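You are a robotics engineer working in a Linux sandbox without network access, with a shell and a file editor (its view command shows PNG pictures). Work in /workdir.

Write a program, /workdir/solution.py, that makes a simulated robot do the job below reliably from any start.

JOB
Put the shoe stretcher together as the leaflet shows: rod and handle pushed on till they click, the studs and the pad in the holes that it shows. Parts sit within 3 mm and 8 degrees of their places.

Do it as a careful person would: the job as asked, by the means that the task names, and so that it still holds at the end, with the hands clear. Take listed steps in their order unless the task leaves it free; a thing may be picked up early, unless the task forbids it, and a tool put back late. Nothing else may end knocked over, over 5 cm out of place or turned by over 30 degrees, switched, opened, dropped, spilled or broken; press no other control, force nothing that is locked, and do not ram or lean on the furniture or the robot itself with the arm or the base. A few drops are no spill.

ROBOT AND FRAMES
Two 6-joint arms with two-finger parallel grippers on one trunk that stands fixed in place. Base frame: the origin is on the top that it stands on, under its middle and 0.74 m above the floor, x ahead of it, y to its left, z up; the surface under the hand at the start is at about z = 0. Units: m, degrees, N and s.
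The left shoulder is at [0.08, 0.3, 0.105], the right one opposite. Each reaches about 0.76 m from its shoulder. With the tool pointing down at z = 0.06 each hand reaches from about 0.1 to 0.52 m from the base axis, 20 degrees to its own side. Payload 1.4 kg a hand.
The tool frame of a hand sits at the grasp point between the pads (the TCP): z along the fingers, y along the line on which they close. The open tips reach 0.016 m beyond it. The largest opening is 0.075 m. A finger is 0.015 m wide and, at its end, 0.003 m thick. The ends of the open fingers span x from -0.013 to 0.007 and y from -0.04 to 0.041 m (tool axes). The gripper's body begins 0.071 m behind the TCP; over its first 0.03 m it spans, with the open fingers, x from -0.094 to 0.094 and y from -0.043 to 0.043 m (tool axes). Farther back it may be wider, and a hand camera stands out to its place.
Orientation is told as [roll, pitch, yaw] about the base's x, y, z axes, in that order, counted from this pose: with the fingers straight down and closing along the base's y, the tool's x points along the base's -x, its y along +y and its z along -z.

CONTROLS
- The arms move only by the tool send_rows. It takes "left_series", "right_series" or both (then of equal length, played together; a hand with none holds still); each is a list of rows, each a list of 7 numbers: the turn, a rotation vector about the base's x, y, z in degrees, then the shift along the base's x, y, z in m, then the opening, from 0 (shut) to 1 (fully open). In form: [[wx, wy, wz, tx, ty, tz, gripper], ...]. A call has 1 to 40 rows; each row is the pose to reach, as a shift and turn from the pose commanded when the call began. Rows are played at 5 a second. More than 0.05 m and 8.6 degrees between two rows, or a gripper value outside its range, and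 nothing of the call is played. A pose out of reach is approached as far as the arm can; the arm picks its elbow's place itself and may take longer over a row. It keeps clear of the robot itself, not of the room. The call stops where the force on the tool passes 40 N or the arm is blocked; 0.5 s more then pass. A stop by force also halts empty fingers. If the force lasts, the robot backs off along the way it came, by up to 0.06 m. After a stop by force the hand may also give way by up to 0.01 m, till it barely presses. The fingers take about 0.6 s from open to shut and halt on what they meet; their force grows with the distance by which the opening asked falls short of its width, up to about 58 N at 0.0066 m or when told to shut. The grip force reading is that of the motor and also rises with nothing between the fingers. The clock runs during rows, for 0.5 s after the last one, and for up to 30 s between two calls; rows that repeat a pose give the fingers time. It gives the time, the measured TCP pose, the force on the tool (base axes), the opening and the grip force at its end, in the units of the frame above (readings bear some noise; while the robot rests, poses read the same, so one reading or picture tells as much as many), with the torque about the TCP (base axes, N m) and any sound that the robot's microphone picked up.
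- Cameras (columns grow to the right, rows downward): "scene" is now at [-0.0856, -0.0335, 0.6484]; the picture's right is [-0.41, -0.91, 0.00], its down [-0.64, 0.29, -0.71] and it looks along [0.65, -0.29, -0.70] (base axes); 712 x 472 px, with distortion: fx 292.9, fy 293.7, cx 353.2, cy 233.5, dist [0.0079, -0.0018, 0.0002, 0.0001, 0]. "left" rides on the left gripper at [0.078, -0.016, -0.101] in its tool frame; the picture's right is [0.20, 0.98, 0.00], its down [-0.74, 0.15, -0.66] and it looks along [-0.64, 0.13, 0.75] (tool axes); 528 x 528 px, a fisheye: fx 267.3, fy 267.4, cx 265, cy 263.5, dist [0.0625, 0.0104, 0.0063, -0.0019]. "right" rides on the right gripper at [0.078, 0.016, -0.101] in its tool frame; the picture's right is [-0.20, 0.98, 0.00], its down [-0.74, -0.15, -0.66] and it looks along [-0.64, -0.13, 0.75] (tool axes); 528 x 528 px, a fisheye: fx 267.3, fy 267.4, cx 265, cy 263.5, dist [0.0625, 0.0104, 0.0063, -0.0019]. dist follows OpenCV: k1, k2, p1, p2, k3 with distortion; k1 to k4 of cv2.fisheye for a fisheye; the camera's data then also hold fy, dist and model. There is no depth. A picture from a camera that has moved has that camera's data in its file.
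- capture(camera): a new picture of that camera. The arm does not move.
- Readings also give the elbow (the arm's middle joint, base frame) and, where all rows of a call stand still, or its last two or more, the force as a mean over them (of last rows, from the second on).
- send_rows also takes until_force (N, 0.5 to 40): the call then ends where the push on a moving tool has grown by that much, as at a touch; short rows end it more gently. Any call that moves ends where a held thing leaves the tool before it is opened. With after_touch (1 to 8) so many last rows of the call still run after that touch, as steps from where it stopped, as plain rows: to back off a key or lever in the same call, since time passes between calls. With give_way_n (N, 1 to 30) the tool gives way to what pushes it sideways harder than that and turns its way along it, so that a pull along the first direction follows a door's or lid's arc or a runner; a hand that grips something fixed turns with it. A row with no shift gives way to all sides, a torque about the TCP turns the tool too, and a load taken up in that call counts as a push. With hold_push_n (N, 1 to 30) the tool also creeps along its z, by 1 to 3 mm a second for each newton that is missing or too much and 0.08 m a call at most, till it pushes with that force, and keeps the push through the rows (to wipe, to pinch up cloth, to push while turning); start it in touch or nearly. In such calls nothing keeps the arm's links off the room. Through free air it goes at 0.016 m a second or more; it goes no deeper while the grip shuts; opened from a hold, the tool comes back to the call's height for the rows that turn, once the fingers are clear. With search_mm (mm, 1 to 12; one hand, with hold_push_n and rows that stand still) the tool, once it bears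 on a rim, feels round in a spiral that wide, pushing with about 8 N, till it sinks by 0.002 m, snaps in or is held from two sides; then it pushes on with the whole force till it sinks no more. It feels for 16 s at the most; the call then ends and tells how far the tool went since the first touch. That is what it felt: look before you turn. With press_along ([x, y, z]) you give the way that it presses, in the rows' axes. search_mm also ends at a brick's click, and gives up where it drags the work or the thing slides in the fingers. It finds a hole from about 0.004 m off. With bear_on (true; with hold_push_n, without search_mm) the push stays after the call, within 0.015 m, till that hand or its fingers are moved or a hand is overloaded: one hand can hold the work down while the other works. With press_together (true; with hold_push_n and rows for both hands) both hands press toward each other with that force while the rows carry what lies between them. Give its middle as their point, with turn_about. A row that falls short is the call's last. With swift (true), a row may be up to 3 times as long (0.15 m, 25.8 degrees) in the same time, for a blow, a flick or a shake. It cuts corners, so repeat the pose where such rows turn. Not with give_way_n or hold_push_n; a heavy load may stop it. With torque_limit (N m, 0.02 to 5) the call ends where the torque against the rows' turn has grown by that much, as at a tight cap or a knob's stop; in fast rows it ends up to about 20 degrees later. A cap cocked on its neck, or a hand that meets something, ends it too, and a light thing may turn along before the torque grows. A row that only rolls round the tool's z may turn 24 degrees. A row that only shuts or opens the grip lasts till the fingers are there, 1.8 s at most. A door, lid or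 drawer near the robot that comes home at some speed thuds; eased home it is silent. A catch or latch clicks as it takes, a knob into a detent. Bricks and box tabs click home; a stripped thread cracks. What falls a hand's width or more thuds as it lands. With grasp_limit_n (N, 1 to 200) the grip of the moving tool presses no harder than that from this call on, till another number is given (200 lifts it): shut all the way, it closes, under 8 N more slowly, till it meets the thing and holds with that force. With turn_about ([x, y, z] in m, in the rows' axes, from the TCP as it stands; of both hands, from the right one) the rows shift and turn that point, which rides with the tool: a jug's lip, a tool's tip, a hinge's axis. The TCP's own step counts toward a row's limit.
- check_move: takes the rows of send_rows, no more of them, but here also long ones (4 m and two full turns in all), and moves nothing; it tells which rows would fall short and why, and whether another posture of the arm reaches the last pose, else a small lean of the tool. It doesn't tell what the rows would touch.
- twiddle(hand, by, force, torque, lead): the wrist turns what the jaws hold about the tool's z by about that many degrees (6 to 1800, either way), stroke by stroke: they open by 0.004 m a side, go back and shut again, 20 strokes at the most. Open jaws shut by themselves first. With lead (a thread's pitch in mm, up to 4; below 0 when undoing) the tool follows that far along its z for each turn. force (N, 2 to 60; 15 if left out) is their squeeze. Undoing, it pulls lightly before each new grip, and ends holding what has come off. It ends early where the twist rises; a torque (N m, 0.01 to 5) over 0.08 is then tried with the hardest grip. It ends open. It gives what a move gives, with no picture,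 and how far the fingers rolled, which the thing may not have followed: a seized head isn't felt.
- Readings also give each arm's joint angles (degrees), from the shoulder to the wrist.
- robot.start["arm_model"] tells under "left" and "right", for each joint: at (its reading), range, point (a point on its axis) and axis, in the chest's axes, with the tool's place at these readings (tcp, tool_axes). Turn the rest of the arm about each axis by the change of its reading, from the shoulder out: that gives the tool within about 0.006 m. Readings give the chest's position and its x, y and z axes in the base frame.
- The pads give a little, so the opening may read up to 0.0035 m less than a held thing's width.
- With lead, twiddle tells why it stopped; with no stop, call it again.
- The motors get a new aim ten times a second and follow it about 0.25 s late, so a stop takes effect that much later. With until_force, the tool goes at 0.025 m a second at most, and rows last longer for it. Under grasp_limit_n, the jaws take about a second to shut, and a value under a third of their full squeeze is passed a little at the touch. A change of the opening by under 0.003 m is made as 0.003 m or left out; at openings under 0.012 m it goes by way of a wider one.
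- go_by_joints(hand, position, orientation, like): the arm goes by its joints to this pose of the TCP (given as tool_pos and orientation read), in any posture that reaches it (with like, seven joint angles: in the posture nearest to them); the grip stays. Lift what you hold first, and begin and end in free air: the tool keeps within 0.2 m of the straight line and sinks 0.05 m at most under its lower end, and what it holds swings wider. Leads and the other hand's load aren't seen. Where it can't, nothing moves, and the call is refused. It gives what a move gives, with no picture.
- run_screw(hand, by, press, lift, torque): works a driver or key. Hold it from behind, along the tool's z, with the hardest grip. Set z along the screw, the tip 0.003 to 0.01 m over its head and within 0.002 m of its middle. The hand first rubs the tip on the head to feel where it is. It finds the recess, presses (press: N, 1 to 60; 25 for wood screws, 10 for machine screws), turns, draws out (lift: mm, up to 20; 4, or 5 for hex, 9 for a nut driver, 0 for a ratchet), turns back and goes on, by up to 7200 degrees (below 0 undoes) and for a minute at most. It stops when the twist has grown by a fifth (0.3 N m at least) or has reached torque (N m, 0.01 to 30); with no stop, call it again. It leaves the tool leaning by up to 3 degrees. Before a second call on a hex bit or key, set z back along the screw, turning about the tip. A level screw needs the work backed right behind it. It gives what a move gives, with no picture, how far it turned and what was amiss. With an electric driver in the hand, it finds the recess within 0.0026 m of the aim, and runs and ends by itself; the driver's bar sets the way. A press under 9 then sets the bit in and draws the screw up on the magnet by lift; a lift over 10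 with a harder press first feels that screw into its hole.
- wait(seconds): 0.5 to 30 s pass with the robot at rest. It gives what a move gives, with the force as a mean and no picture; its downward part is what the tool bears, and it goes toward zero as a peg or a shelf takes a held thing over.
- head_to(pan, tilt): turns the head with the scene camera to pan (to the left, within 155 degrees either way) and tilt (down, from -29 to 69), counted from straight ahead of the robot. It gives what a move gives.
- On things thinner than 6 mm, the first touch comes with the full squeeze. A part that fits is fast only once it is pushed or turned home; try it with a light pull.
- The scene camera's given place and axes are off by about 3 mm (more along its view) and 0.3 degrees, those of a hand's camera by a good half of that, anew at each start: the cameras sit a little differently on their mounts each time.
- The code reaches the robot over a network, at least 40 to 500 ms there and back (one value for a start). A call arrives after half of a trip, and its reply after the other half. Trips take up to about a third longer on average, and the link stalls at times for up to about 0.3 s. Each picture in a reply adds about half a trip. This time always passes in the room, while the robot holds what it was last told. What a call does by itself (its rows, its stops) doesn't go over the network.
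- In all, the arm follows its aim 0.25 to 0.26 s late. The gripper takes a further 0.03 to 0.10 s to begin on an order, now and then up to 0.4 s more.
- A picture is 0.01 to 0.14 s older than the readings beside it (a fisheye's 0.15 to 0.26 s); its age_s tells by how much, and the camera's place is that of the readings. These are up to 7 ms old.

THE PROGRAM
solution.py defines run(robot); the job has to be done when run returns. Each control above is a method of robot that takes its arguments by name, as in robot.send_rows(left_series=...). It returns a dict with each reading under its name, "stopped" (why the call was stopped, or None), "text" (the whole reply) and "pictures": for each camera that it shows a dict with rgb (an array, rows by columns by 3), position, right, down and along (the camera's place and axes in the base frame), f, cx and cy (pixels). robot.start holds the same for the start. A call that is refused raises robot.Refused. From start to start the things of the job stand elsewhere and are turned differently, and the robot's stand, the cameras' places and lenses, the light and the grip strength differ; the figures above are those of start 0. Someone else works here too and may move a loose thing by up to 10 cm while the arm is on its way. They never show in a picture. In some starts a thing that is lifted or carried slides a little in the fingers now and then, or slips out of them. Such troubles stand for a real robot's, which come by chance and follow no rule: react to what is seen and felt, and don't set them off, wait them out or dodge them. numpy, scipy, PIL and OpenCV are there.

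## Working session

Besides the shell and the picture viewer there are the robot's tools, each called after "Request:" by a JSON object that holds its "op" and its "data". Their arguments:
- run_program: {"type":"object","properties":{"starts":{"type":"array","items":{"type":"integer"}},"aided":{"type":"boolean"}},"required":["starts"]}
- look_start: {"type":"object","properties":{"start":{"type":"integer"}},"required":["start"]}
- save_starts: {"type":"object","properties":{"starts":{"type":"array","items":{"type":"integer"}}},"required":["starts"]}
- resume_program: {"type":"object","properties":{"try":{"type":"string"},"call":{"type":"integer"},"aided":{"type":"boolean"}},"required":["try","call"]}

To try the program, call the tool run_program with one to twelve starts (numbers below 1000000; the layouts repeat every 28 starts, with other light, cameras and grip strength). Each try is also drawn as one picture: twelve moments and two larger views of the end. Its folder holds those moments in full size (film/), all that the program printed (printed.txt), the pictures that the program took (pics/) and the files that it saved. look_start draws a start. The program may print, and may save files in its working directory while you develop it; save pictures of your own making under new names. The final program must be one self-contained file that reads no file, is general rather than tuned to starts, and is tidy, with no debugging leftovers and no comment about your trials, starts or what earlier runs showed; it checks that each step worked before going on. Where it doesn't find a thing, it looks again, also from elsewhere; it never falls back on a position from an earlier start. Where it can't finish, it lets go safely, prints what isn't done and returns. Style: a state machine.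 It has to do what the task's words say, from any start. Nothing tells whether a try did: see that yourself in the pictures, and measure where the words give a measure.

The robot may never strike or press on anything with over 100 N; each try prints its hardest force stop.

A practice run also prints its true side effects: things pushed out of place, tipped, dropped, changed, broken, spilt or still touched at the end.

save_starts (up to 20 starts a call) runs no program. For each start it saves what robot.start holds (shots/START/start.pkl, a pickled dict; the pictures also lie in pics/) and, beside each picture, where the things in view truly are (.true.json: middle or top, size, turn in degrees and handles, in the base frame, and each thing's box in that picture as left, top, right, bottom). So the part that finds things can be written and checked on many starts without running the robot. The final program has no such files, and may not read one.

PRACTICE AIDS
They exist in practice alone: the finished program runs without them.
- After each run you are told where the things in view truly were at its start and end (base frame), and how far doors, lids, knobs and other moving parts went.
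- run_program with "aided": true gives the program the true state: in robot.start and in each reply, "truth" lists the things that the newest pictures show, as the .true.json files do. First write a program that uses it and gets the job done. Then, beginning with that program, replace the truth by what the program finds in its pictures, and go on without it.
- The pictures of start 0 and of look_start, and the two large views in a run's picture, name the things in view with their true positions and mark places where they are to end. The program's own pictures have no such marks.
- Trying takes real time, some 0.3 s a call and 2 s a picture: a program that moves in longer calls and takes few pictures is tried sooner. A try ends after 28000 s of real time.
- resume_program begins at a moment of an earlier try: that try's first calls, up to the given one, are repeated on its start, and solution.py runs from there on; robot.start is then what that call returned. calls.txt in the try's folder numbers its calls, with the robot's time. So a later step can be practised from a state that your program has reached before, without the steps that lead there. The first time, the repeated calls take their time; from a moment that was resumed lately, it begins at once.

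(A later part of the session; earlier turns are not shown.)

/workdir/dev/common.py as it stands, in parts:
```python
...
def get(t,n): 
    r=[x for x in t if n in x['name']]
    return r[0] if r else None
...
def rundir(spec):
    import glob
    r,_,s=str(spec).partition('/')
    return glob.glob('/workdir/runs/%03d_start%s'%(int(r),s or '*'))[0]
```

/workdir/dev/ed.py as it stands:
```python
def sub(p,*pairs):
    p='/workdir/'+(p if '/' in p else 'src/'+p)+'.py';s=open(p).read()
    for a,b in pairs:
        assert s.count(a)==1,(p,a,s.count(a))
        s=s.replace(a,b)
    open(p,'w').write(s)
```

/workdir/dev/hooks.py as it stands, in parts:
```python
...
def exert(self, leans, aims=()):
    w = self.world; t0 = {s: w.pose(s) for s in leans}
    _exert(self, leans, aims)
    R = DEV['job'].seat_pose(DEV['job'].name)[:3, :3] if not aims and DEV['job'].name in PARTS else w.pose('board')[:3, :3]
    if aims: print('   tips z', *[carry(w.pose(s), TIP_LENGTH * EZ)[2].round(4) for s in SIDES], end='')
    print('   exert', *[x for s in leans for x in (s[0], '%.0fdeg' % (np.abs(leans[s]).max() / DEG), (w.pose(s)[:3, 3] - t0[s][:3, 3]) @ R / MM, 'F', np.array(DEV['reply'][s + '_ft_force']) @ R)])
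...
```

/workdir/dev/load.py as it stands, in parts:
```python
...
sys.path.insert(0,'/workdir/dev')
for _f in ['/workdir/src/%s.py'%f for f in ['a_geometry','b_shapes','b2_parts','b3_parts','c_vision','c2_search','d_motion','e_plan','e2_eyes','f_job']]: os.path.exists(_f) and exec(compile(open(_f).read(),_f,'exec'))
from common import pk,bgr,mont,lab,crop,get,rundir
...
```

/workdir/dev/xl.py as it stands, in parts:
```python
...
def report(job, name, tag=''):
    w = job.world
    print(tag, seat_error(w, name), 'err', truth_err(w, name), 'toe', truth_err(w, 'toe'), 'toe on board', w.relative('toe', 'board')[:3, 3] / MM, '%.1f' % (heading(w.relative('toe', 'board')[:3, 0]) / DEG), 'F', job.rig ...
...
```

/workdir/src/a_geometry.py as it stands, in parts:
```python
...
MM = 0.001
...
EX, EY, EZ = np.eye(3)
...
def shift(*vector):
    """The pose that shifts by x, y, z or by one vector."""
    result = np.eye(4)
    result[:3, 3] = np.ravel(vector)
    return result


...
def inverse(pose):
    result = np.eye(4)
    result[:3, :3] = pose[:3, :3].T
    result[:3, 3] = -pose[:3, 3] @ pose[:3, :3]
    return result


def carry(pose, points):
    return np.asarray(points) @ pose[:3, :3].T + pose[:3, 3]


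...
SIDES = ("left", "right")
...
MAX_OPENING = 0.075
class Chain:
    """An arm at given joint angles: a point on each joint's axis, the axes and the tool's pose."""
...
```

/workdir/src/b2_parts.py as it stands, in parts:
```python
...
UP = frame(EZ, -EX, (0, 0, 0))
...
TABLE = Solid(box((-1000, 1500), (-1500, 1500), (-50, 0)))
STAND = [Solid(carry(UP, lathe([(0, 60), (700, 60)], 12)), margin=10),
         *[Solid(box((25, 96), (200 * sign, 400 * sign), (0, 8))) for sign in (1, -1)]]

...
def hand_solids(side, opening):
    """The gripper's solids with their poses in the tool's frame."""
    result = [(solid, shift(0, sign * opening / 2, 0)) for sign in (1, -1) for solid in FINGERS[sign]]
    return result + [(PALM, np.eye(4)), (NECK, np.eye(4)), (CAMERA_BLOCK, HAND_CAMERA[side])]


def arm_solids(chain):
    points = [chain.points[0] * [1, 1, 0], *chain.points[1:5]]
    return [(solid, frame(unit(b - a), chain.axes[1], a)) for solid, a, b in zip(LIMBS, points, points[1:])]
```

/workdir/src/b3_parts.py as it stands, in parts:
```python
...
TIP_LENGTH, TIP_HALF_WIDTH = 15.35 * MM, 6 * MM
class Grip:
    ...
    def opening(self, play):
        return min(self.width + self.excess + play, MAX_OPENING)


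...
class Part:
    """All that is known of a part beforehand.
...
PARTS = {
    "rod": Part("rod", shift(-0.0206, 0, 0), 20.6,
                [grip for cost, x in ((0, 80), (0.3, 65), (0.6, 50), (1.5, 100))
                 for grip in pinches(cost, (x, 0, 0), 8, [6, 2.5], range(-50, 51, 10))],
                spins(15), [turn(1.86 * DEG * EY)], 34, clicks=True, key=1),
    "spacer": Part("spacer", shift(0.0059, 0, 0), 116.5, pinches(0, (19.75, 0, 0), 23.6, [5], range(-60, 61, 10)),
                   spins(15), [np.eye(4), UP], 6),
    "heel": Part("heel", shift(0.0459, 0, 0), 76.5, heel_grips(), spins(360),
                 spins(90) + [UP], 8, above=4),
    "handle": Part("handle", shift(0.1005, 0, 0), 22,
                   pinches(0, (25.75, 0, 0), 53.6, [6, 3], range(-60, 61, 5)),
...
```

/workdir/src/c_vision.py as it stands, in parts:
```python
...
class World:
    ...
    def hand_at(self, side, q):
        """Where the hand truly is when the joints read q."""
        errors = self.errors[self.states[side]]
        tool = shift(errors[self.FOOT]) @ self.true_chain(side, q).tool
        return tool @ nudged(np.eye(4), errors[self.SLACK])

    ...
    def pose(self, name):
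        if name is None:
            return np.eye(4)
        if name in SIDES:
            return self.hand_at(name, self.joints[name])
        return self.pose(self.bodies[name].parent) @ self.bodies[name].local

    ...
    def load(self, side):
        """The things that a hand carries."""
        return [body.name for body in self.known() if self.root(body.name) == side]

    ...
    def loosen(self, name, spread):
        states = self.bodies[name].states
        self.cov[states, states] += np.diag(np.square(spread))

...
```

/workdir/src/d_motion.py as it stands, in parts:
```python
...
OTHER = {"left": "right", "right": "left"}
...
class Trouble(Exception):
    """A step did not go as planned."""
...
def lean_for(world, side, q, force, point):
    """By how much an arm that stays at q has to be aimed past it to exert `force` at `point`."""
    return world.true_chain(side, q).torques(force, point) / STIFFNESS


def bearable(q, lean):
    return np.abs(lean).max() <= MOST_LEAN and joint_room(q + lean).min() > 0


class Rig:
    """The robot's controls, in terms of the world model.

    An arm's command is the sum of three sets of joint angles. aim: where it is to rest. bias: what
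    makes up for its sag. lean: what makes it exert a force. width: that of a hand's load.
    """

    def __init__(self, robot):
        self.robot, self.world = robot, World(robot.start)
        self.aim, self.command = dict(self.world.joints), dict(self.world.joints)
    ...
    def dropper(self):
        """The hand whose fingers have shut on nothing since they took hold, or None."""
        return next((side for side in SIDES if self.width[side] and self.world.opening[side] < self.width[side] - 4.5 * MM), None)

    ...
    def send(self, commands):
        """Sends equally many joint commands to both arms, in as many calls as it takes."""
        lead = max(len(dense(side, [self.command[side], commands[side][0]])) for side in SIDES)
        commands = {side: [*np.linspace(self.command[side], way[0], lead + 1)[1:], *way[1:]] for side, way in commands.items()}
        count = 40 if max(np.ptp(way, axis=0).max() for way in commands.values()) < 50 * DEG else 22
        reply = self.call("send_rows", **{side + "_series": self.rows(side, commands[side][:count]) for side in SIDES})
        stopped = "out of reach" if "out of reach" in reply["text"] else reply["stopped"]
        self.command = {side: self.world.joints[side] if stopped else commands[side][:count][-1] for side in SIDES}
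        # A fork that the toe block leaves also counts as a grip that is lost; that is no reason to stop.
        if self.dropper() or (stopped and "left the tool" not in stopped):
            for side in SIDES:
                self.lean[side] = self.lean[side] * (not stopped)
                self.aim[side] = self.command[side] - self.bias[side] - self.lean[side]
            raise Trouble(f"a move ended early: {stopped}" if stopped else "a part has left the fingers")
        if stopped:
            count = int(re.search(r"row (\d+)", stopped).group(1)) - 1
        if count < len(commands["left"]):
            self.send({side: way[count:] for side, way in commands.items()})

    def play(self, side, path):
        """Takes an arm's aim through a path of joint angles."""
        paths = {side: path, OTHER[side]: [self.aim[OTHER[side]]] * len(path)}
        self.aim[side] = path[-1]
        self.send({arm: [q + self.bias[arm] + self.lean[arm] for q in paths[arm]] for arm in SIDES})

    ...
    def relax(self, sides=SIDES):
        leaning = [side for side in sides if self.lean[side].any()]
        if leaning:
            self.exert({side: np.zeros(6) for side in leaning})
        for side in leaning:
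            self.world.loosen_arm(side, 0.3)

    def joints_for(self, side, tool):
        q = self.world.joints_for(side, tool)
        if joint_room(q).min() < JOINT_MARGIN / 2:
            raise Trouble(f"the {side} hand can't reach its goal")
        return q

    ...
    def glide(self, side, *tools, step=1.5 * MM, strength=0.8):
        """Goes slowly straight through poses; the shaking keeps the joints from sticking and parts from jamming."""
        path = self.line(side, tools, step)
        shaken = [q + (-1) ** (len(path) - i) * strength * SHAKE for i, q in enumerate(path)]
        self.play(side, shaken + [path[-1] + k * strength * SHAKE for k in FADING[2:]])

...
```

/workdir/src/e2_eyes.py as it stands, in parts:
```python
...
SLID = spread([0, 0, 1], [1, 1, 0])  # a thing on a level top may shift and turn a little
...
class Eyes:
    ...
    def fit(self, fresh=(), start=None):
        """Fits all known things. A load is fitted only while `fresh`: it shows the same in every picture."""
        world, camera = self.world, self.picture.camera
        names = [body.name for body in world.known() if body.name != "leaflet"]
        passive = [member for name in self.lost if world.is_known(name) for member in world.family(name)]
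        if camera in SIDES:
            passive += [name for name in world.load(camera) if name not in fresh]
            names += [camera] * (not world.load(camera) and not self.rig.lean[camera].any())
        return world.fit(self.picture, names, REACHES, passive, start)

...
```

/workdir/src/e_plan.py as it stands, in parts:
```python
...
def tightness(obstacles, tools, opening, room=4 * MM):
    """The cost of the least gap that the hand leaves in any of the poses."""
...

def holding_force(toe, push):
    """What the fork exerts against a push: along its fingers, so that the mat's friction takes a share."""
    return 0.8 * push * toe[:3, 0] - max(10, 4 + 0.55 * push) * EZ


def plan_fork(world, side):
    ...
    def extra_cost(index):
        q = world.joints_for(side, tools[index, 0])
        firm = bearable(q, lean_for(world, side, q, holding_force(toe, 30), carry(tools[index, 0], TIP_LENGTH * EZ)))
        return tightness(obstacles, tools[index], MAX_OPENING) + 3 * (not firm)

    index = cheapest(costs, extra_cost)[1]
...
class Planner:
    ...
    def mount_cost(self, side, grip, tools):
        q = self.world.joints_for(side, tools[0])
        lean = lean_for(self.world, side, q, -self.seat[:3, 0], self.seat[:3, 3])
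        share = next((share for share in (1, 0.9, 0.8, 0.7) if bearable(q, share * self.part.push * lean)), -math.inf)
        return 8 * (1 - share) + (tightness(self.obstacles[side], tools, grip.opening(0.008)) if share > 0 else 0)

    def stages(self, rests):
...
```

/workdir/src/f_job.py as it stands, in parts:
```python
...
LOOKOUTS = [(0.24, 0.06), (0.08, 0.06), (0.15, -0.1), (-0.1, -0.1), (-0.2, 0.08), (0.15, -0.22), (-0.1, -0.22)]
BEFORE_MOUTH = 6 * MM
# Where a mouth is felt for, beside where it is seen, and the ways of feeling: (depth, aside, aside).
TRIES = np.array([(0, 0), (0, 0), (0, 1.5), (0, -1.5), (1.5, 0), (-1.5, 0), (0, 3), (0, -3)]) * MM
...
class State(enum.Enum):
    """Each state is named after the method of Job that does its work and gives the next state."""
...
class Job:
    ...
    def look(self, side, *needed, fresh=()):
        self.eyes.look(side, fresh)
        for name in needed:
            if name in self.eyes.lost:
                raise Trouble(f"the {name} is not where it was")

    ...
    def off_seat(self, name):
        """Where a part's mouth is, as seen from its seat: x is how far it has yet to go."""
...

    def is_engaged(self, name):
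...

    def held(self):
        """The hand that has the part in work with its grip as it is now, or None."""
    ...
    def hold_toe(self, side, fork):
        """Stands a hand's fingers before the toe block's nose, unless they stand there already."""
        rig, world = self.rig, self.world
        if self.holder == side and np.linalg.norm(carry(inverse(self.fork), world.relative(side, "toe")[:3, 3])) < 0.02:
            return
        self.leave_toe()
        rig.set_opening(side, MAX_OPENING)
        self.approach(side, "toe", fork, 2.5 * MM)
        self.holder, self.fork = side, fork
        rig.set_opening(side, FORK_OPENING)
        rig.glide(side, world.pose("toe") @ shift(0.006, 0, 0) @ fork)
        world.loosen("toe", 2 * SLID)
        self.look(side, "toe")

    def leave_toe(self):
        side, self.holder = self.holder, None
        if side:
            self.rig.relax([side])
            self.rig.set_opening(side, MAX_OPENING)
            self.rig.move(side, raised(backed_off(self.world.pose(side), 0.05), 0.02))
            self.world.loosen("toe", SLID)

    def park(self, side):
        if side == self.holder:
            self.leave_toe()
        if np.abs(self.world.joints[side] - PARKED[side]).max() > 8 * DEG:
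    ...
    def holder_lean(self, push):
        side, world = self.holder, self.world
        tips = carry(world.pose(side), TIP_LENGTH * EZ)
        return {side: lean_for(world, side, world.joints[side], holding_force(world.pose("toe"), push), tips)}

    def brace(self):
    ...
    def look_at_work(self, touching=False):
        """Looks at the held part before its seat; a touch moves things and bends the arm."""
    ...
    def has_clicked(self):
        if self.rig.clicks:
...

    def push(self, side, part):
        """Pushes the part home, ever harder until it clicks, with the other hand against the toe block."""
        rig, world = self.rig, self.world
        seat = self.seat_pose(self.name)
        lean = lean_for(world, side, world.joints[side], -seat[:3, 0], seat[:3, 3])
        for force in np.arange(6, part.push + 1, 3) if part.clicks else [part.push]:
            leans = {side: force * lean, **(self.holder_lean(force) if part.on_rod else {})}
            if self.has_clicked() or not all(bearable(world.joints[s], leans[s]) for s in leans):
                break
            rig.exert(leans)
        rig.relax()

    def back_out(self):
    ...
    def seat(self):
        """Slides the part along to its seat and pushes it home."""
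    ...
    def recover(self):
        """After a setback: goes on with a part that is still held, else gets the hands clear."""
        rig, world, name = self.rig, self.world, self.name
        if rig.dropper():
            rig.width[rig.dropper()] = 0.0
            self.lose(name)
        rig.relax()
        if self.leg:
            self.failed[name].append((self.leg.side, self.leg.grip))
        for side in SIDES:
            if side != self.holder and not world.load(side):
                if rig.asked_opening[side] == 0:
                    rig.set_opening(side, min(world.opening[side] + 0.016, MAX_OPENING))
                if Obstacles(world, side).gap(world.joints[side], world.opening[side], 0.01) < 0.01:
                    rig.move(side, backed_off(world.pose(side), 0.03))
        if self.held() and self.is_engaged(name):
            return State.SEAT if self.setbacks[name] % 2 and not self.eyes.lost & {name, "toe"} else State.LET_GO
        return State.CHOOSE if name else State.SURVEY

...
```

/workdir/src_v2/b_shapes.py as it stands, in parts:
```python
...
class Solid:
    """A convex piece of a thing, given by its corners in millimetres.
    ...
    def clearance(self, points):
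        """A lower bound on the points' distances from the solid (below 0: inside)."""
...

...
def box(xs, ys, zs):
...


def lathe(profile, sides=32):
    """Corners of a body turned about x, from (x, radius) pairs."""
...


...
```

```bash
cd /workdir && cat > dev/t47.py <<'EOF'
exec(open('/workdir/dev/load.py').read())
import sys
# true distances along the stretcher over time
for run in sys.argv[1:]:
    print(run);last=None
    for f in sorted(glob.glob(rundir(run)+'/p[0-9]*.pkl')):
        d=pickle.load(open(f,'rb'));t={x['name']:np.array(x['centre']) for x in d['reply'].get('truth',[])}
        toe=[v for k,v in t.items() if 'toe' in k]
        if not toe: continue
        row={k.split()[-1] if 'block' not in k else 'heel':round(np.linalg.norm((v-toe[0])[:2])*1e3,1) for k,v in t.items() if any(n in k for n in('rod','spacer','heel','handle'))}
        if 'handle' in row and row['handle']<205: print(f[-8:-4],d['name'],row)
EOF
python3 dev/t47.py 25/13 | awk 'NR<8||NR%12==0'; python3 dev/t47.py 25/1 | awk 'NR<8||NR%12==0';  python3 dev/t47.py 23/17 | awk 'NR<8||NR%12==0'
```

```text
25/13
p078 handle {'spacer': np.float64(101.2), 'heel': np.float64(148.7), 'rod': np.float64(126.0), 'handle': np.float64(202.5)}
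p079 handle {'spacer': np.float64(102.6), 'heel': np.float64(150.1), 'rod': np.float64(126.7), 'handle': np.float64(197.6)}
p080 handle {'spacer': np.float64(102.0), 'heel': np.float64(151.6), 'rod': np.float64(126.8), 'handle': np.float64(196.2)}
p081 handle {'spacer': np.float64(102.0), 'heel': np.float64(151.6), 'rod': np.float64(126.8), 'handle': np.float64(196.2)}
p082 stud1 {'spacer': np.float64(102.0), 'heel': np.float64(151.6), 'rod': np.float64(126.8), 'handle': np.float64(196.2)}
p083 stud1 {'spacer': np.float64(102.0), 'heel': np.float64(151.6), 'rod': np.float64(126.8), 'handle': np.float64(196.2)}
p088 stud1 {'spacer': np.float64(102.0), 'heel': np.float64(151.6), 'rod': np.float64(126.8), 'handle': np.float64(196.2)}
p100 stud2 {'spacer': np.float64(102.0), 'heel': np.float64(151.6), 'rod': np.float64(126.8), 'handle': np.float64(196.2)}
p112 stud3 {'spacer': np.float64(102.0), 'heel': np.float64(151.6), 'rod': np.float64(126.1), 'handle': np.float64(196.2)}
p124 pad {'spacer': np.float64(102.0), 'heel': np.float64(151.6), 'rod': np.float64(127.5), 'handle': np.float64(196.9)}
p136 handle {'spacer': np.float64(102.7), 'heel': np.float64(151.6), 'rod': np.float64(127.5), 'handle': np.float64(196.9)}
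p148 handle {'spacer': np.float64(102.0), 'heel': np.float64(151.6), 'rod': np.float64(127.5), 'handle': np.float64(196.2)}
p160 handle {'spacer': np.float64(102.0), 'heel': np.float64(151.6), 'rod': np.float64(127.5), 'handle': np.float64(196.9)}
p172 handle {'spacer': np.float64(102.6), 'heel': np.float64(152.2), 'rod': np.float64(126.7), 'handle': np.float64(196.8)}
p184 handle {'spacer': np.float64(102.6), 'heel': np.float64(152.2), 'rod': np.float64(126.7), 'handle': np.float64(196.8)}
25/1
p081 handle {'spacer': np.float64(102.0), 'heel': np.float64(149.8), 'rod': np.float64(127.0), 'handle': np.float64(204.8)}
p082 handle {'spacer': np.float64(102.0), 'heel': np.float64(149.8), 'rod': np.float64(127.0), 'handle': np.float64(197.6)}
p083 handle {'spacer': np.float64(102.2), 'heel': np.float64(151.2), 'rod': np.float64(126.4), 'handle': np.float64(195.6)}
p084 handle {'spacer': np.float64(102.0), 'heel': np.float64(150.4), 'rod': np.float64(127.0), 'handle': np.float64(196.2)}
p085 stud1 {'spacer': np.float64(102.0), 'heel': np.float64(150.4), 'rod': np.float64(127.0), 'handle': np.float64(196.2)}
p086 stud1 {'spacer': np.float64(102.0), 'heel': np.float64(150.4), 'rod': np.float64(127.0), 'handle': np.float64(196.2)}
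p091 stud1 {'spacer': np.float64(102.0), 'heel': np.float64(150.4), 'rod': np.float64(127.0), 'handle': np.float64(196.2)}
p103 stud2 {'spacer': np.float64(101.4), 'heel': np.float64(150.0), 'rod': np.float64(126.4), 'handle': np.float64(196.4)}
p115 stud2 {'spacer': np.float64(101.4), 'heel': np.float64(150.0), 'rod': np.float64(126.4), 'handle': np.float64(195.8)}
p127 stud3 {'spacer': np.float64(102.2), 'heel': np.float64(150.0), 'rod': np.float64(126.4), 'handle': np.float64(196.4)}
p139 pad {'spacer': np.float64(102.8), 'heel': np.float64(150.0), 'rod': np.float64(127.2), 'handle': np.float64(196.4)}
p151 toe {'spacer': np.float64(102.8), 'heel': np.float64(150.0), 'rod': np.float64(127.2), 'handle': np.float64(196.4)}
p163 handle {'spacer': np.float64(102.8), 'heel': np.float64(150.0), 'rod': np.float64(127.2), 'handle': np.float64(196.4)}
p175 handle {'spacer': np.float64(102.8), 'heel': np.float64(150.0), 'rod': np.float64(127.0), 'handle': np.float64(197.0)}
23/17
p063 handle {'spacer': np.float64(102.0), 'heel': np.float64(150.0), 'rod': np.float64(127.0), 'handle': np.float64(203.0)}
p064 handle {'spacer': np.float64(102.0), 'heel': np.float64(150.0), 'rod': np.float64(126.0), 'handle': np.float64(197.0)}
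p065 handle {'spacer': np.float64(103.0), 'heel': np.float64(152.0), 'rod': np.float64(127.0), 'handle': np.float64(197.0)}
p066 handle {'spacer': np.float64(102.0), 'heel': np.float64(150.0), 'rod': np.float64(127.0), 'handle': np.float64(196.0)}
p067 stud1 {'spacer': np.float64(102.0), 'heel': np.float64(150.0), 'rod': np.float64(127.0), 'handle': np.float64(196.0)}
p068 stud1 {'spacer': np.float64(102.0), 'heel': np.float64(150.0), 'rod': np.float64(127.0), 'handle': np.float64(196.0)}
p083 stud2 {'spacer': np.float64(102.0), 'heel': np.float64(150.0), 'rod': np.float64(127.0), 'handle': np.float64(196.0)}
p106 pad {'spacer': np.float64(102.0), 'heel': np.float64(150.0), 'rod': np.float64(126.0), 'handle': np.float64(196.0)}
```

```bash
cd /workdir && rm -rf src_v3 && cp -r src src_v3 && cat > /tmp/e.py <<'EOF'
exec(open('/workdir/dev/ed.py').read())
sub('b2_parts',('''STAND = [Solid(carry(UP, lathe([(0, 60), (700, 60)], 12)), margin=10),
''','''STAND = [Solid(carry(UP, lathe([(0, 50), (60, 50), (110, 36)], 12)), margin=8),
         Solid(np.vstack([box((-25, 25), (-25, 25), (100,)), box((-250, -10), (-70, 70), (700,))]), margin=10),
'''))
sub('b3_parts',('''Part("handle", shift(0.1005, 0, 0), 22,''','''Part("handle", shift(0.1032, 0, 0), 19.2,'''),
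 ('''shift(0.0459, 0, 0), 76.5,''','''shift(0.046, 0, 0), 76.4,'''))
sub('d_motion',('''        stopped = "out of reach" if "out of reach" in reply["text"] else reply["stopped"]
        self.command = {side: self.world.joints[side] if stopped else commands[side][:count][-1] for side in SIDES}
        # A fork that the toe block leaves also counts as a grip that is lost; that is no reason to stop.
        if self.dropper() or (stopped and "left the tool" not in stopped):
            for side in SIDES:
                self.lean[side] = self.lean[side] * (not stopped)
                self.aim[side] = self.command[side] - self.bias[side] - self.lean[side]
            raise Trouble(f"a move ended early: {stopped}" if stopped else "a part has left the fingers")
        if stopped:
''','''        stopped, short = reply["stopped"], re.findall(r"(\\w+) hand out of reach.*?row (\\d+).*?short by ([\\d.]+) m", reply["text"])
        before, self.command = self.command, {side: commands[side][:count][-1] for side in SIDES}
        if short:
            self.fall_short({side: [before[side], *commands[side]] for side in SIDES}, short)
        if stopped:
            self.command = dict(self.world.joints)
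        # A fork that the toe block leaves also counts as a grip that is lost; that is no reason to stop.
        if short or self.dropper() or (stopped and "left the tool" not in stopped):
            for side in SIDES:
                leaning = self.lean[side].any() and not stopped
                self.lean[side] = (self.command[side] - self.bias[side] - self.aim[side]) * leaning
                self.aim[side] = self.command[side] - self.bias[side] - self.lean[side]
            raise Trouble(stopped or ("a pose is out of reach" if short else "a part has left the fingers"))
        if stopped:
'''),
('''    def play(self, side, path):
''','''    def fall_short(self, commands, reports):
        """Takes back the commands to where a call ended that did not reach a row. reports: (side, row, metres)."""
        row = min(int(report[1]) for report in reports)
        self.command = {side: commands[side][row] for side in SIDES}
        for side, _, metres in reports:
            start, end = commands[side][row - 1:row + 1]
            length = np.linalg.norm((Chain(side, end).tool - Chain(side, start).tool)[:3, 3])
            self.command[side] = end + (start - end) * min(float(metres) / max(length, MM), 1)

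    def play(self, side, path):
'''),
('''class Rig:
''','''def are_apart(commands):
    """Whether the robot takes a pair of commands: it keeps the arms apart where they are aimed, not where they are."""
    chains = {side: Chain(side, commands[side]) for side in SIDES}
    limbs = {side: arm_solids(chains[side])[2:] for side in SIDES}
    for side, chain in chains.items():
        solids = [(solid, chain.tool @ pose) for solid, pose in hand_solids(side, 0.03)] + limbs[side]
        points = np.vstack([carry(pose, solid.probes) for solid, pose in solids])
        if min(limb.clearance(carry(inverse(pose), points)).min() for limb, pose in limbs[OTHER[side]]) < 0:
            return False
    return True


class Rig:
'''))
sub('e_plan',('''def holding_force(toe, push):
    """What the fork exerts against a push: along its fingers, so that the mat's friction takes a share."""
    return 0.8 * push * toe[:3, 0] - max(10, 4 + 0.55 * push) * EZ
''','''def holding_lean(world, side, q, push):
    """The fork's lean against a push. It presses along its fingers, so that the mat's friction takes a share."""
    force = 0.8 * push * world.pose("toe")[:3, 0] - max(10, 4 + 0.55 * push) * EZ
    return lean_for(world, side, q, force, carry(world.hand_at(side, q), TIP_LENGTH * EZ))
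'''),
('''        firm = bearable(q, lean_for(world, side, q, holding_force(toe, 30), carry(tools[index, 0], TIP_LENGTH * EZ)))
        return tightness(obstacles, tools[index], MAX_OPENING) + 3 * (not firm)
''','''        return tightness(obstacles, tools[index], MAX_OPENING) + 3 * (not bearable(q, holding_lean(world, side, q, 30)))
'''),
('''        q = self.world.joints_for(side, tools[0])
        lean = lean_for(self.world, side, q, -self.seat[:3, 0], self.seat[:3, 3])
        share = next((share for share in (1, 0.9, 0.8, 0.7) if bearable(q, share * self.part.push * lean)), -math.inf)
        return 8 * (1 - share) + (tightness(self.obstacles[side], tools, grip.opening(0.008)) if share > 0 else 0)
''','''        """Besides room, a mount needs a posture in which most of the part's push can be given."""
        world, other, q = self.world, OTHER[side], self.world.joints_for(side, tools[0])
        lean = lean_for(world, side, q, -self.seat[:3, 0], self.seat[:3, 3])

        def can_push(share):
            force = share * self.part.push
            if not (self.part.clicks and bearable(q, force * lean)):
                return bearable(q, force * lean)
            fork = world.joints_for(other, world.pose("toe") @ self.forks[side])
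            return are_apart({side: q + force * lean, other: fork + holding_lean(world, other, fork, force)})

        share = max(itertools.takewhile(can_push, (0.25, 0.5, 0.7, 0.8, 0.9, 1)), default=0)
        return 8 * (1 - share) + tightness(self.obstacles[side], tools, grip.opening(0.008)) if share > 0.5 else math.inf
'''))
sub('f_job',('''        side, world = self.holder, self.world
        tips = carry(world.pose(side), TIP_LENGTH * EZ)
        return {side: lean_for(world, side, world.joints[side], holding_force(world.pose("toe"), push), tips)}
''','''        return {self.holder: holding_lean(self.world, self.holder, self.world.joints[self.holder], push)}
'''),
('''        rig.glide(side, world.pose("toe") @ shift(0.006, 0, 0) @ fork)
        world.loosen("toe", 2 * SLID)
        self.look(side, "toe")
''','''        self.nudge_toe(0)
        self.look(side, "toe")

    def nudge_toe(self, distance):
        """Brings the fork up to the nose and pushes the toe block on by a distance."""
        self.rig.glide(self.holder, self.world.pose("toe") @ shift(FORK_PLAY + distance, 0, 0) @ self.fork)
        self.world.bodies["toe"].local = self.world.bodies["toe"].local @ shift(distance, 0, 0)
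        self.world.loosen("toe", 2 * SLID)
'''),
('''        for force in np.arange(6, part.push + 1, 3) if part.clicks else [part.push]:
            leans = {side: force * lean, **(self.holder_lean(force) if part.on_rod else {})}
            if self.has_clicked() or not all(bearable(world.joints[s], leans[s]) for s in leans):
                break
            rig.exert(leans)
        rig.relax()
''','''        with contextlib.suppress(Trouble):  # a stop only ends the push; what it did is seen afterwards
            for force in np.arange(6, part.push + 1, 3) if part.clicks else [part.push]:
                leans = {side: force * lean, **(self.holder_lean(force) if part.on_rod else {})}
                if self.has_clicked() or not all(bearable(world.joints[s], leans[s]) for s in leans):
                    break
                rig.exert(leans)
        rig.relax()
'''),
('''        world.loosen("toe", SLID)
        return State.CHECK
''','''        world.loosen("toe", SLID)
        if name == "handle" and self.holder:
            self.nudge_toe(4 * MM)  # the heel block lags on the mat, which closes the gaps on the rod
        return State.CHECK
'''),
('''        if self.held() and self.is_engaged(name):
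            return State.SEAT if self.setbacks[name] % 2 and not self.eyes.lost & {name, "toe"} else State.LET_GO
''','''        if self.held() and np.linalg.norm(self.off_seat(name)) < PARTS[name].entry + 0.02:
            with contextlib.suppress(Trouble):
                self.look_at_work(touching=True)
            if self.has_clicked() or self.is_engaged(name):
                return State.SEAT if self.setbacks[name] % 2 and not self.eyes.lost & {name, "toe"} else State.LET_GO
'''),
('''BEFORE_MOUTH = 6 * MM
''','''BEFORE_MOUTH, FORK_PLAY = 6 * MM, 6 * MM
'''))
sub('e2_eyes',('''names += [camera] * (not world.load(camera) and not self.rig.lean[camera].any())''','''names += [camera] * (self.rig.asked_opening[camera] > 0 and not self.rig.lean[camera].any())'''))
EOF
python3 /tmp/e.py; cat dev/t19.py | head -60; grep -n "holding_force" dev/*.py src/*.py
```

```text
exec(open('dev/load.py').read())
def truth_world(s):
    d,t=load_start(s)
    for c in ('left','right'):
        for x in json.load(open(f'shots/{s}/pics/000_{c}.true.json'))['things']:
            if not get(t,x['name']): t.append(x)
    w=World(d)
    if not get(t,'heel'): print(s,'no heel');return None
    seed(w,t);l=get(t,'leaflet')
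    w.place('leaflet',None,shift(*l['centre'][:2],0)@turn(EZ*l['yaw']*DEG) if l else w.pose('board')@shift(0,.29,-.009),[0]*6)
    return w
def describe(w,side,tool):
    q=w.joints_for(side,tool);z=tool[:3,2]
    return 'tilt%3.0f q%s'%(math.acos(-z[2])/DEG,np.round(q/DEG).astype(int))
if __name__=='__main__':
  for s in map(int,sys.argv[1:]) if sys.argv[1:] else range(28):
    w=truth_world(s)
    if w is None: continue
    if s in (4,7,12,14): b=w.bodies['board'];b.local=b.local@shift(-float(os.environ.get('PULL',0.09)),0,0)
    B=w.pose('board');t0=time.time()
    row=['== %d yaw %.0f heel %.0f:'%(s,heading(B[:3,0])/DEG,heading(w.relative('heel','board')[:3,0])/DEG)]
    for n in PARTS:
        t1=time.time();p=Planner(w,n);leg=p.first_leg()
        row.append('%s %.1f %s (%.0fs)'%(n,p.cost,''.join(p.holds[e[2]][0][0] for e in p.entries[::2]) if leg else '-',time.time()-t1))
        if leg and n in os.environ.get('SHOW',''):
            for tb,pl,h in p.entries:
                side,g=p.holds[h];rel=inverse(B)@tb.poses[pl]
                print('   ',n,side,'c %.1f'%tb.costs[pl,h],'g %.1f'%g.cost,g.point/MM,describe(w,side,tb.poses[pl]@g.tool),'at',rel[:2,3],'yaw %.0f'%(heading(rel[:3,0])/DEG))
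            if p.forks[side] is not None: print('      fork',describe(w,OTHER[side],w.pose('toe')@p.forks[side]))
        w.place(n,'toe',PARTS[n].seat,[0]*6)
    print(' '.join(row),flush=True)
dev/t44.py:14:        q=w.joints_for(side,tools[0]);l=lean_for(w, side, q, holding_force(toe, 30), carry(tools[0], TIP_LENGTH * EZ))
```

```bash
cd /workdir && (SHOW=rod timeout 550 python3 dev/t19.py 4 7 12 14 20 25 27 0 1 2 3 5 6 8 > /tmp/p1.txt &  timeout 550 python3 dev/t19.py 9 10 11 13 15 16 17 18 19 21 22 23 24 26 > /tmp/p2.txt; wait); cat /tmp/p1.txt /tmp/p2.txt | sed -e 's/ ([0-2]s)//g' | cut -c1-150
```

```text
    rod right c 0.1 g 0.0 [80.  0.  0.] tilt 20 q[38 27 88 48 12 36] at [-0.09 -0.1 ] yaw 0
    rod right c 2.8 g 0.0 [80.  0.  0.] tilt 48 q[ 39  27 105   0 -17  55] at [-0.09  0.04] yaw 0
      fork tilt 35 q[-71 -10 137  39 -33 -67]
== 4 yaw 0 heel -45: rod 2.9 r spacer 5.0 rl heel 1.9 l handle 11.0 rl stud1 0.0 l stud2 0.0 l stud3 0.2 l pad 0.0 l
    rod right c 0.0 g 0.3 [65.  0.  0.] tilt 10 q[36 26 89 56  7 43] at [-0.09 -0.1 ] yaw 0
    rod right c 1.3 g 0.3 [65.  0.  0.] tilt 31 q[ 41  29  92  28 -11  54] at [-0.09  0.04] yaw 0
      fork tilt 35 q[-70 -15 141  35 -31 -59]
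== 7 yaw -7 heel -129: rod 1.7 r spacer 5.0 rl heel 7.6 ll handle 9.0 rr stud1 0.0 l stud2 0.0 l stud3 0.1 l pad 0.0 l
    rod right c 0.1 g 0.0 [80.  0.  0.] tilt 20 q[38 27 88 48 12 36] at [-0.09 -0.1 ] yaw 0
    rod right c 2.8 g 0.0 [80.  0.  0.] tilt 48 q[ 39  27 105   0 -17  55] at [-0.09  0.04] yaw 0
      fork tilt 35 q[-71 -10 137  39 -33 -67]
== 12 yaw 0 heel 0: rod 2.9 r spacer 5.0 rl heel 2.3 l handle 11.0 rl stud1 0.0 l stud2 0.0 l stud3 0.2 l pad 0.0 l
    rod right c 0.0 g 0.3 [65.  0.  0.] tilt 10 q[37 24 93 55  7 43] at [-0.09 -0.1 ] yaw 0
    rod right c 1.3 g 0.3 [65.  0.  0.] tilt 31 q[ 42  27  96  26 -11  55] at [-0.09  0.04] yaw 0
      fork tilt 35 q[-74 -14 141  37 -32 -62]
== 14 yaw -7 heel 172: rod 1.7 r spacer 5.4 r heel 8.5 lr handle 3.7 r stud1 0.0 l stud2 0.0 l stud3 0.1 l pad 0.0 l
    rod right c 0.0 g 0.3 [65.  0.  0.] tilt 10 q[37 31 82 58  6 37] at [-0.09 -0.1 ] yaw 0
    rod right c 2.1 g 0.3 [65.  0.  0.] tilt 31 q[ 42  33  86  31 -14  49] at [-0.09  0.04] yaw 0
      fork tilt 35 q[-73 -10 137  41 -33 -70]
== 20 yaw 0 heel 76: rod 2.5 r spacer 5.5 rl heel 6.9 ll handle 12.2 rl stud1 0.0 l stud2 0.0 l stud3 0.1 l pad 0.0 l
    rod right c 0.0 g 0.3 [65.  0.  0.] tilt 10 q[37 31 82 58  6 37] at [-0.09 -0.1 ] yaw 0
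    rod right c 2.1 g 0.3 [65.  0.  0.] tilt 31 q[ 42  33  86  31 -14  49] at [-0.09  0.04] yaw 0
      fork tilt 35 q[-73 -10 137  41 -33 -70]
== 25 yaw 0 heel 128: rod 2.5 r spacer 5.5 rl heel 11.5 ll handle 12.2 rl stud1 0.0 l stud2 0.0 l stud3 0.1 l pad 0.0 l
    rod right c 0.0 g 0.3 [65.  0.  0.] tilt 10 q[37 31 82 58  6 37] at [-0.09 -0.1 ] yaw 0
    rod right c 2.1 g 0.3 [65.  0.  0.] tilt 31 q[ 42  33  86  31 -14  49] at [-0.09  0.04] yaw 0
      fork tilt 35 q[-73 -10 137  41 -33 -70]
== 27 yaw 0 heel 158: rod 2.5 r spacer 5.5 rl heel 8.5 ll handle 12.2 rl stud1 0.0 l stud2 0.0 l stud3 0.1 l pad 0.0 l
    rod right c 0.0 g 0.3 [65.  0.  0.] tilt 10 q[-12  10 111  50   5  33] at [-0.09 -0.1 ] yaw 0
    rod right c 0.8 g 0.3 [65.  0.  0.] tilt 10 q[ 5 29 84 59  8 49] at [-0.09  0.04] yaw 0
      fork tilt 40 q[-60  27  98  14 -10 -12]
== 0 yaw -45 heel -35: rod 1.2 r spacer 0.8 r heel 5.4 rr handle 1.6 r stud1 0.2 r stud2 0.1 r stud3 0.1 r pad 0.0 r
    rod right c 0.0 g 0.0 [80.  0.  0.] tilt 10 q[  2  18 104  63  -8  52] at [-0.09 -0.1 ] yaw 0
    rod right c 0.4 g 0.0 [80.  0.  0.] tilt 18 q[ 11  31  86  53 -16  61] at [-0.09  0.04] yaw 0
      fork tilt 40 q[-47   4 129   5   2   3]
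== 1 yaw -50 heel -158: rod 0.4 r spacer 0.3 r heel 9.4 rr handle 1.1 r stud1 0.0 r stud2 0.0 r stud3 0.2 r pad 0.0 r
    rod right c 0.0 g 0.0 [80.  0.  0.] tilt  0 q[ -3  -4 127  56   0  44] at [-0.09 -0.1 ] yaw 0
    rod right c 0.3 g 0.0 [80.  0.  0.] tilt 15 q[ 10   8 116  42  -8  58] at [-0.09  0.04] yaw 0
      fork tilt 40 q[-67   4 129   7 -13 -16]
== 2 yaw -47 heel 178: rod 0.3 r spacer 0.2 r heel 5.3 rr handle 0.1 r stud1 0.0 r stud2 0.1 r stud3 0.3 r pad 0.0 r
    rod right c 0.4 g 0.0 [80.  0.  0.] tilt 20 q[-46  -6 136  64 -14  42] at [-0.09 -0.1 ] yaw 0
    rod right c 0.1 g 0.0 [80.  0.  0.] tilt 20 q[-27  16 111  62 -18  62] at [-0.09  0.04] yaw 0
      fork tilt 40 q[-52  35  85  25  23  31]
== 3 yaw -90 heel -73: rod 0.5 r spacer 0.2 r heel 0.1 r handle 0.3 r stud1 0.1 r stud2 0.0 r stud3 0.2 r pad 0.0 r
    rod right c 0.2 g 0.0 [80.  0.  0.] tilt 20 q[ 10  20 105  66 -16  53] at [-0.09 -0.1 ] yaw 0
    rod right c 0.5 g 0.0 [80.  0.  0.] tilt 25 q[ 18  34  86  56 -25  61] at [-0.09  0.04] yaw 0
      fork tilt 30 q[-48  -6 134  20  -2  -3]
== 5 yaw -45 heel -48: rod 0.7 r spacer 0.4 r heel 4.6 rr handle 1.6 r stud1 0.0 l stud2 0.0 r stud3 0.2 r pad 0.1 r
    rod right c 0.0 g 0.0 [80.  0.  0.] tilt  0 q[ -2  13 108  58   0  43] at [-0.09 -0.1 ] yaw 0
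    rod right c 0.3 g 0.0 [80.  0.  0.] tilt 15 q[ 9 24 94 48 -9 55] at [-0.09  0.04] yaw 0
      fork tilt 40 q[-56  10 122   7  -7  -9]
== 6 yaw -45 heel 54: rod 0.3 r spacer 0.3 r heel 1.1 r handle 0.4 r stud1 0.0 r stud2 0.0 r stud3 0.1 r pad 0.0 r
    rod right c 0.2 g 0.0 [80.  0.  0.] tilt 10 q[ 1 26 92 68 -7 45] at [-0.09 -0.1 ] yaw 0
    rod right c 0.4 g 0.0 [80.  0.  0.] tilt 18 q[ 10  39  73  60 -17  54] at [-0.09  0.04] yaw 0
      fork tilt 40 q[-48   8 124   6  -2  -2]
== 8 yaw -45 heel -110: rod 0.6 r spacer 0.6 r heel 10.0 rr handle 0.8 r stud1 0.0 r stud2 0.0 r stud3 0.2 r pad 0.1 r
== 9 yaw -44 heel -164: rod 2.3 r spacer 2.0 r heel 10.7 rrr handle 2.4 r stud1 0.2 r stud2 0.0 r stud3 0.1 r pad 0.0 r
== 10 yaw -45 heel 112: rod 0.4 r spacer 0.3 r heel 5.4 rr handle 0.9 r stud1 0.0 r stud2 0.0 r stud3 0.1 r pad 0.0 r
== 11 yaw -45 heel -154: rod 0.3 r spacer 0.3 r heel 9.9 rrr handle 0.6 r stud1 0.0 r stud2 0.0 r stud3 0.1 r pad 0.0 r
== 13 yaw -47 heel -46: rod 0.4 r spacer 0.3 r heel 4.6 rr handle 0.4 r stud1 0.1 r stud2 0.2 r stud3 0.2 r pad 0.0 r
== 15 yaw -44 heel 85: rod 0.4 r spacer 0.3 r heel 1.3 r handle 0.4 r stud1 0.1 r stud2 0.2 r stud3 0.2 r pad 0.0 r
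== 16 yaw -44 heel 53: rod 0.3 r spacer 0.3 r heel 2.3 r handle 0.8 r stud1 0.0 r stud2 0.0 r stud3 0.1 r pad 0.0 r
== 17 yaw -90 heel -69: rod 0.6 r spacer 0.2 r heel 0.3 r handle 0.2 r stud1 0.1 r stud2 0.0 r stud3 0.1 r pad 0.0 r
== 18 yaw -45 heel -60: rod 0.4 r spacer 0.3 r heel 4.4 rr handle 0.4 r stud1 0.1 r stud2 0.2 r stud3 0.2 r pad 0.0 r
== 19 yaw -45 heel -95: rod 0.9 r spacer 0.3 r heel 5.2 rr handle 0.8 r stud1 0.2 r stud2 0.2 r stud3 0.1 r pad 0.0 r
== 21 yaw -44 heel -171: rod 1.7 r spacer 1.1 r heel 10.1 rrr handle 1.9 r stud1 0.2 r stud2 0.1 r stud3 0.1 r pad 0.0 r
== 22 yaw -48 heel -32: rod 0.6 r spacer 0.3 r heel 4.4 rr handle 0.3 r stud1 0.0 r stud2 0.2 r stud3 0.2 r pad 0.0 r
== 23 yaw -48 heel 98: rod 0.6 r spacer 0.6 r heel 7.2 rr handle 0.8 r stud1 0.1 r stud2 0.0 r stud3 0.2 r pad 0.1 r
== 24 yaw -90 heel 20: rod 0.5 r spacer 0.2 r heel 0.1 r handle 0.3 r stud1 0.1 r stud2 0.0 r stud3 0.2 r pad 0.0 r
== 26 yaw -46 heel 173: rod 1.7 r spacer 1.0 r heel 10.2 rr handle 1.8 r stud1 0.2 r stud2 0.1 r stud3 0.1 r pad 0.0 r
```

```bash
cd /workdir && SHOW=handle,spacer,heel python3 dev/t19.py 20 4 7 | cut -c1-150; N=10 python3 dev/t40.py 20 handle mount | cut -c1-200; N=6 python3 dev/t40.py 20 handle pick | cut -c1-200
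```

```text
    spacer right c 0.7 g 0.0 [19.75  0.    0.  ] tilt 40 q[32 36 79 27 20 26] at [ 0.11 -0.1 ] yaw 0
    spacer right c 0.7 g 0.0 [19.75  0.    0.  ] tilt 40 q[ 50  44  70  27 -16 -20] at [-0.01  0.09] yaw 75
    spacer left c 0.0 g 0.0 [19.75  0.    0.  ] tilt  0 q[-16  23  98  59   0 -91] at [-0.01  0.09] yaw 75
    spacer left c 1.1 g 0.0 [19.75  0.    0.  ] tilt 15 q[-26  23  96  54  14 -26] at [-0.06  0.04] yaw 0
      fork tilt 30 q[79 28 90 54 29 77]
    heel left c 0.9 g 1.7 [27.2  0.  11. ] tilt 50 q[-12  50  60  18   2   1] at [0.28 0.09] yaw 76
    heel left c 0.8 g 1.7 [27.2  0.  11. ] tilt 50 q[-15   7 126  -4  11  10] at [0.06 0.09] yaw 60
    heel left c 0.3 g 0.0 [20.  0.  2.] tilt 20 q[-22  35  74  67 -20 -82] at [0.06 0.09] yaw 60
    heel left c 0.1 g 0.0 [20.  0.  2.] tilt 20 q[-33  21  97  44 -11 -32] at [-0.02  0.04] yaw 0
      fork tilt 30 q[79 28 90 54 29 77]
    handle right c 1.7 g 0.5 [25.75  0.    0.  ] tilt 50 q[30 59 45 28 22 20] at [ 0.22 -0.07] yaw 0
    handle right c 1.9 g 0.5 [25.75  0.    0.  ] tilt 50 q[38 59 48 23 18 16] at [0.17 0.02] yaw 15
    handle left c 1.3 g 0.5 [25.75  0.    0.  ] tilt 40 q[-28  53  53  41 -26 -36] at [0.17 0.02] yaw 15
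    handle left c 3.3 g 0.5 [25.75  0.    0.  ] tilt 40 q[-33  18 107  18 -21 -27] at [0.03 0.04] yaw 0
      fork tilt 30 q[79 28 90 54 29 77]
== 20 yaw 0 heel 76: rod 2.5 r (1s) spacer 5.5 rl (1s) heel 6.9 ll (1s) handle 12.2 rl (1s) stud1 0.0 l (0s) stud2 0.0 l (0s) stud3 0.1 l (0s) pad 0.0
    spacer right c 0.7 g 0.0 [19.75  0.    0.  ] tilt 40 q[32 38 76 29 20 25] at [ 0.11 -0.1 ] yaw 0
    spacer right c 0.7 g 0.0 [19.75  0.    0.  ] tilt 40 q[ 49  46  67  29 -16 -20] at [-0.01  0.09] yaw 75
    spacer left c 0.0 g 0.0 [19.75  0.    0.  ] tilt 10 q[-20  25  93  62 -10 -95] at [-0.01  0.09] yaw 75
    spacer left c 0.5 g 0.0 [19.75  0.    0.  ] tilt 18 q[-27  17 104  42   9 -29] at [-0.06  0.04] yaw 0
      fork tilt 35 q[79 28 92 52 34 77]
    heel left c 1.1 g 0.0 [20.  0.  2.] tilt 40 q[-13  52  51  39  20  25] at [0.2  0.09] yaw -45
    heel left c 0.8 g 0.0 [20.  0.  2.] tilt 40 q[-38  10 117  18 -23 -31] at [-0.02  0.04] yaw 0
      fork tilt 35 q[79 28 92 52 34 77]
    handle right c 2.2 g 0.5 [25.75  0.    0.  ] tilt 50 q[29 62 38 32 22 20] at [ 0.22 -0.07] yaw 0
    handle right c 1.6 g 0.5 [25.75  0.    0.  ] tilt 50 q[53 56 53 26 28 27] at [0.05 0.11] yaw 15
    handle left c 0.5 g 0.5 [25.75  0.    0.  ] tilt 30 q[-22  26  95  33 -17 -33] at [0.05 0.11] yaw 15
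    handle left c 2.7 g 0.5 [25.75  0.    0.  ] tilt 30 q[-30  26  92  34 -15 -27] at [0.03 0.04] yaw 0
      fork tilt 35 q[79 28 92 52 34 77]
== 4 yaw 0 heel -45: rod 2.9 r (1s) spacer 5.0 rl (1s) heel 1.9 l (0s) handle 11.0 rl (1s) stud1 0.0 l (0s) stud2 0.0 l (0s) stud3 0.2 l (0s) pad 0.0 
    spacer right c 0.5 g 0.0 [19.75  0.    0.  ] tilt 30 q[28 38 73 43 17 32] at [ 0.12 -0.1 ] yaw 0
    spacer right c 0.7 g 0.0 [19.75  0.    0.  ] tilt 30 q[51 50 56 43 -1 -2] at [-0.01  0.09] yaw 60
    spacer left c 0.0 g 0.0 [19.75  0.    0.  ] tilt 10 q[-23  27  90  59 -10 -76] at [-0.01  0.09] yaw 60
    spacer left c 0.7 g 0.0 [19.75  0.    0.  ] tilt 18 q[-29  18 102  44  10 -25] at [-0.06  0.04] yaw 0
      fork tilt 35 q[80 32 85 60 35 87]
    heel left c 1.7 g 0.5 [27.2  0.  11. ] tilt 60 q[-13  57  52  13  28  18] at [0.3 0.1] yaw -129
    heel left c 1.7 g 0.5 [27.2  0.  11. ] tilt 60 q[-28  10 131 -21 -18 -11] at [0.07 0.14] yaw -90
    heel left c 0.7 g 0.0 [20.  0.  2.] tilt 20 q[-19  40  67  69  20  78] at [0.07 0.14] yaw -90
    heel left c 0.1 g 0.0 [20.  0.  2.] tilt 20 q[-35  23  93  45  -9 -27] at [-0.02  0.04] yaw 0
      fork tilt 35 q[80 32 85 60 35 87]
    handle right c 1.3 g 0.5 [25.75  0.    0.  ] tilt 45 q[26 54 50 34 23 25] at [ 0.22 -0.07] yaw 0
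    handle right c 1.0 g 0.5 [25.75  0.    0.  ] tilt 45 q[ 48  40  81  14 -14 -14] at [-0.    0.09] yaw 75
    handle right c 0.7 g 0.5 [25.75  0.    0.  ] tilt 35 q[ 49  48  62  35 -11 -15] at [-0.    0.09] yaw 75
    handle right c 1.9 g 0.5 [25.75  0.    0.  ] tilt 35 q[48 49 54 53 28 49] at [0.03 0.04] yaw 0
      fork tilt 35 q[-70 -15 141  35 -31 -59]
== 7 yaw -7 heel -129: rod 1.7 r (1s) spacer 5.0 rl (0s) heel 7.6 ll (1s) handle 9.0 rr (1s) stud1 0.0 l (0s) stud2 0.0 l (0s) stud3 0.1 l (0s) pad 0.
20 handle forks ['left', 'right'] heel yaw 0.0 [0.38 0.09]
left 0.1 [25.75  0.    0.  ] tilt 15 q[-28  37  72  57  -7 -27] Fmax 22 ['root-heel 18', 'tip-board 19', 'tip-heel 19']
left 0.1 [25.75  0.    0.  ] tilt 15 q[-28  37  72  56  -7 -27] Fmax 22 ['tip-board 16', 'tip-board 16', 'tip-heel 19']
left 0.1 [25.75  0.    0.  ] tilt 20 q[-29  32  80  49 -10 -27] Fmax 22 ['root-heel 16', 'tip-board 18', 'tip-heel 16']
left 0.1 [25.75  0.    0.  ] tilt 20 q[-29  32  80  49 -10 -27] Fmax 23 ['tip-board 15', 'tip-board 15', 'tip-heel 16']
left 0.2 [25.75  0.    0.  ] tilt 25 q[-30  28  87  41 -12 -27] Fmax 23 ['root-heel 14', 'tip-board 15', 'tip-heel 15']
left 0.2 [25.75  0.    0.  ] tilt 25 q[-30  28  87  41 -12 -28] Fmax 23 ['root-heel 14', 'tip-board 18', 'tip-heel 15']
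left 0.3 [25.75  0.    0.  ] tilt 30 q[-31  24  94  34 -15 -27] Fmax 24 ['root-heel 14', 'tip-board 17', 'tip-heel 14']
left 0.3 [25.75  0.    0.  ] tilt 30 q[-31  25  94  33 -15 -27] Fmax 24 ['root-heel 14', 'tip-board 15', 'tip-heel 14']
left 0.4 [25.75  0.    0.  ] tilt 35 q[-32  21 101  26 -18 -27] Fmax 25 ['cam-toe 10', 'cam-toe 14', 'tip-heel 13']
left 0.4 [25.75  0.    0.  ] tilt 35 q[-32  22 101  26 -18 -27] Fmax 25 ['cam-toe 8', 'cam-toe 13', 'tip-heel 13']
20 handle forks ['left', 'right'] heel yaw 0.0 [0.38 0.09]
right 1.2 [25.75  0.    0.  ] tilt 60 q[31 51 67  4 27 17] Fmax 34 ['cam-rack -6', 'cam-rack 10', 'cam-rack 13']
right 1.2 [25.75  0.    0.  ] tilt 60 q[31 52 66  4 27 17] Fmax 35 ['cam-board -7', 'cam-rack 10', 'cam-rack 13']
right 1.2 [25.75  0.    0.  ] tilt 55 q[31 54 58 16 25 19] Fmax 31 ['cam-rack 0', 'cam-rack 14', 'cam-rack 18']
right 1.3 [25.75  0.    0.  ] tilt 55 q[30 54 57 16 25 19] Fmax 31 ['cam-rack -1', 'cam-rack 13', 'cam-rack 17']
right 1.7 [25.75  0.    0.  ] tilt 50 q[30 59 45 28 22 20] Fmax 29 ['tip-rack 8', 'tip-rack 20', 'cam-rack 31']
left 1.7 [25.75  0.    0.  ] tilt 60 q[-36  59  51  13 -30 -20] Fmax 36 ['cam-rack -6', 'cam-rack 5', 'limb-holder -5']
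```

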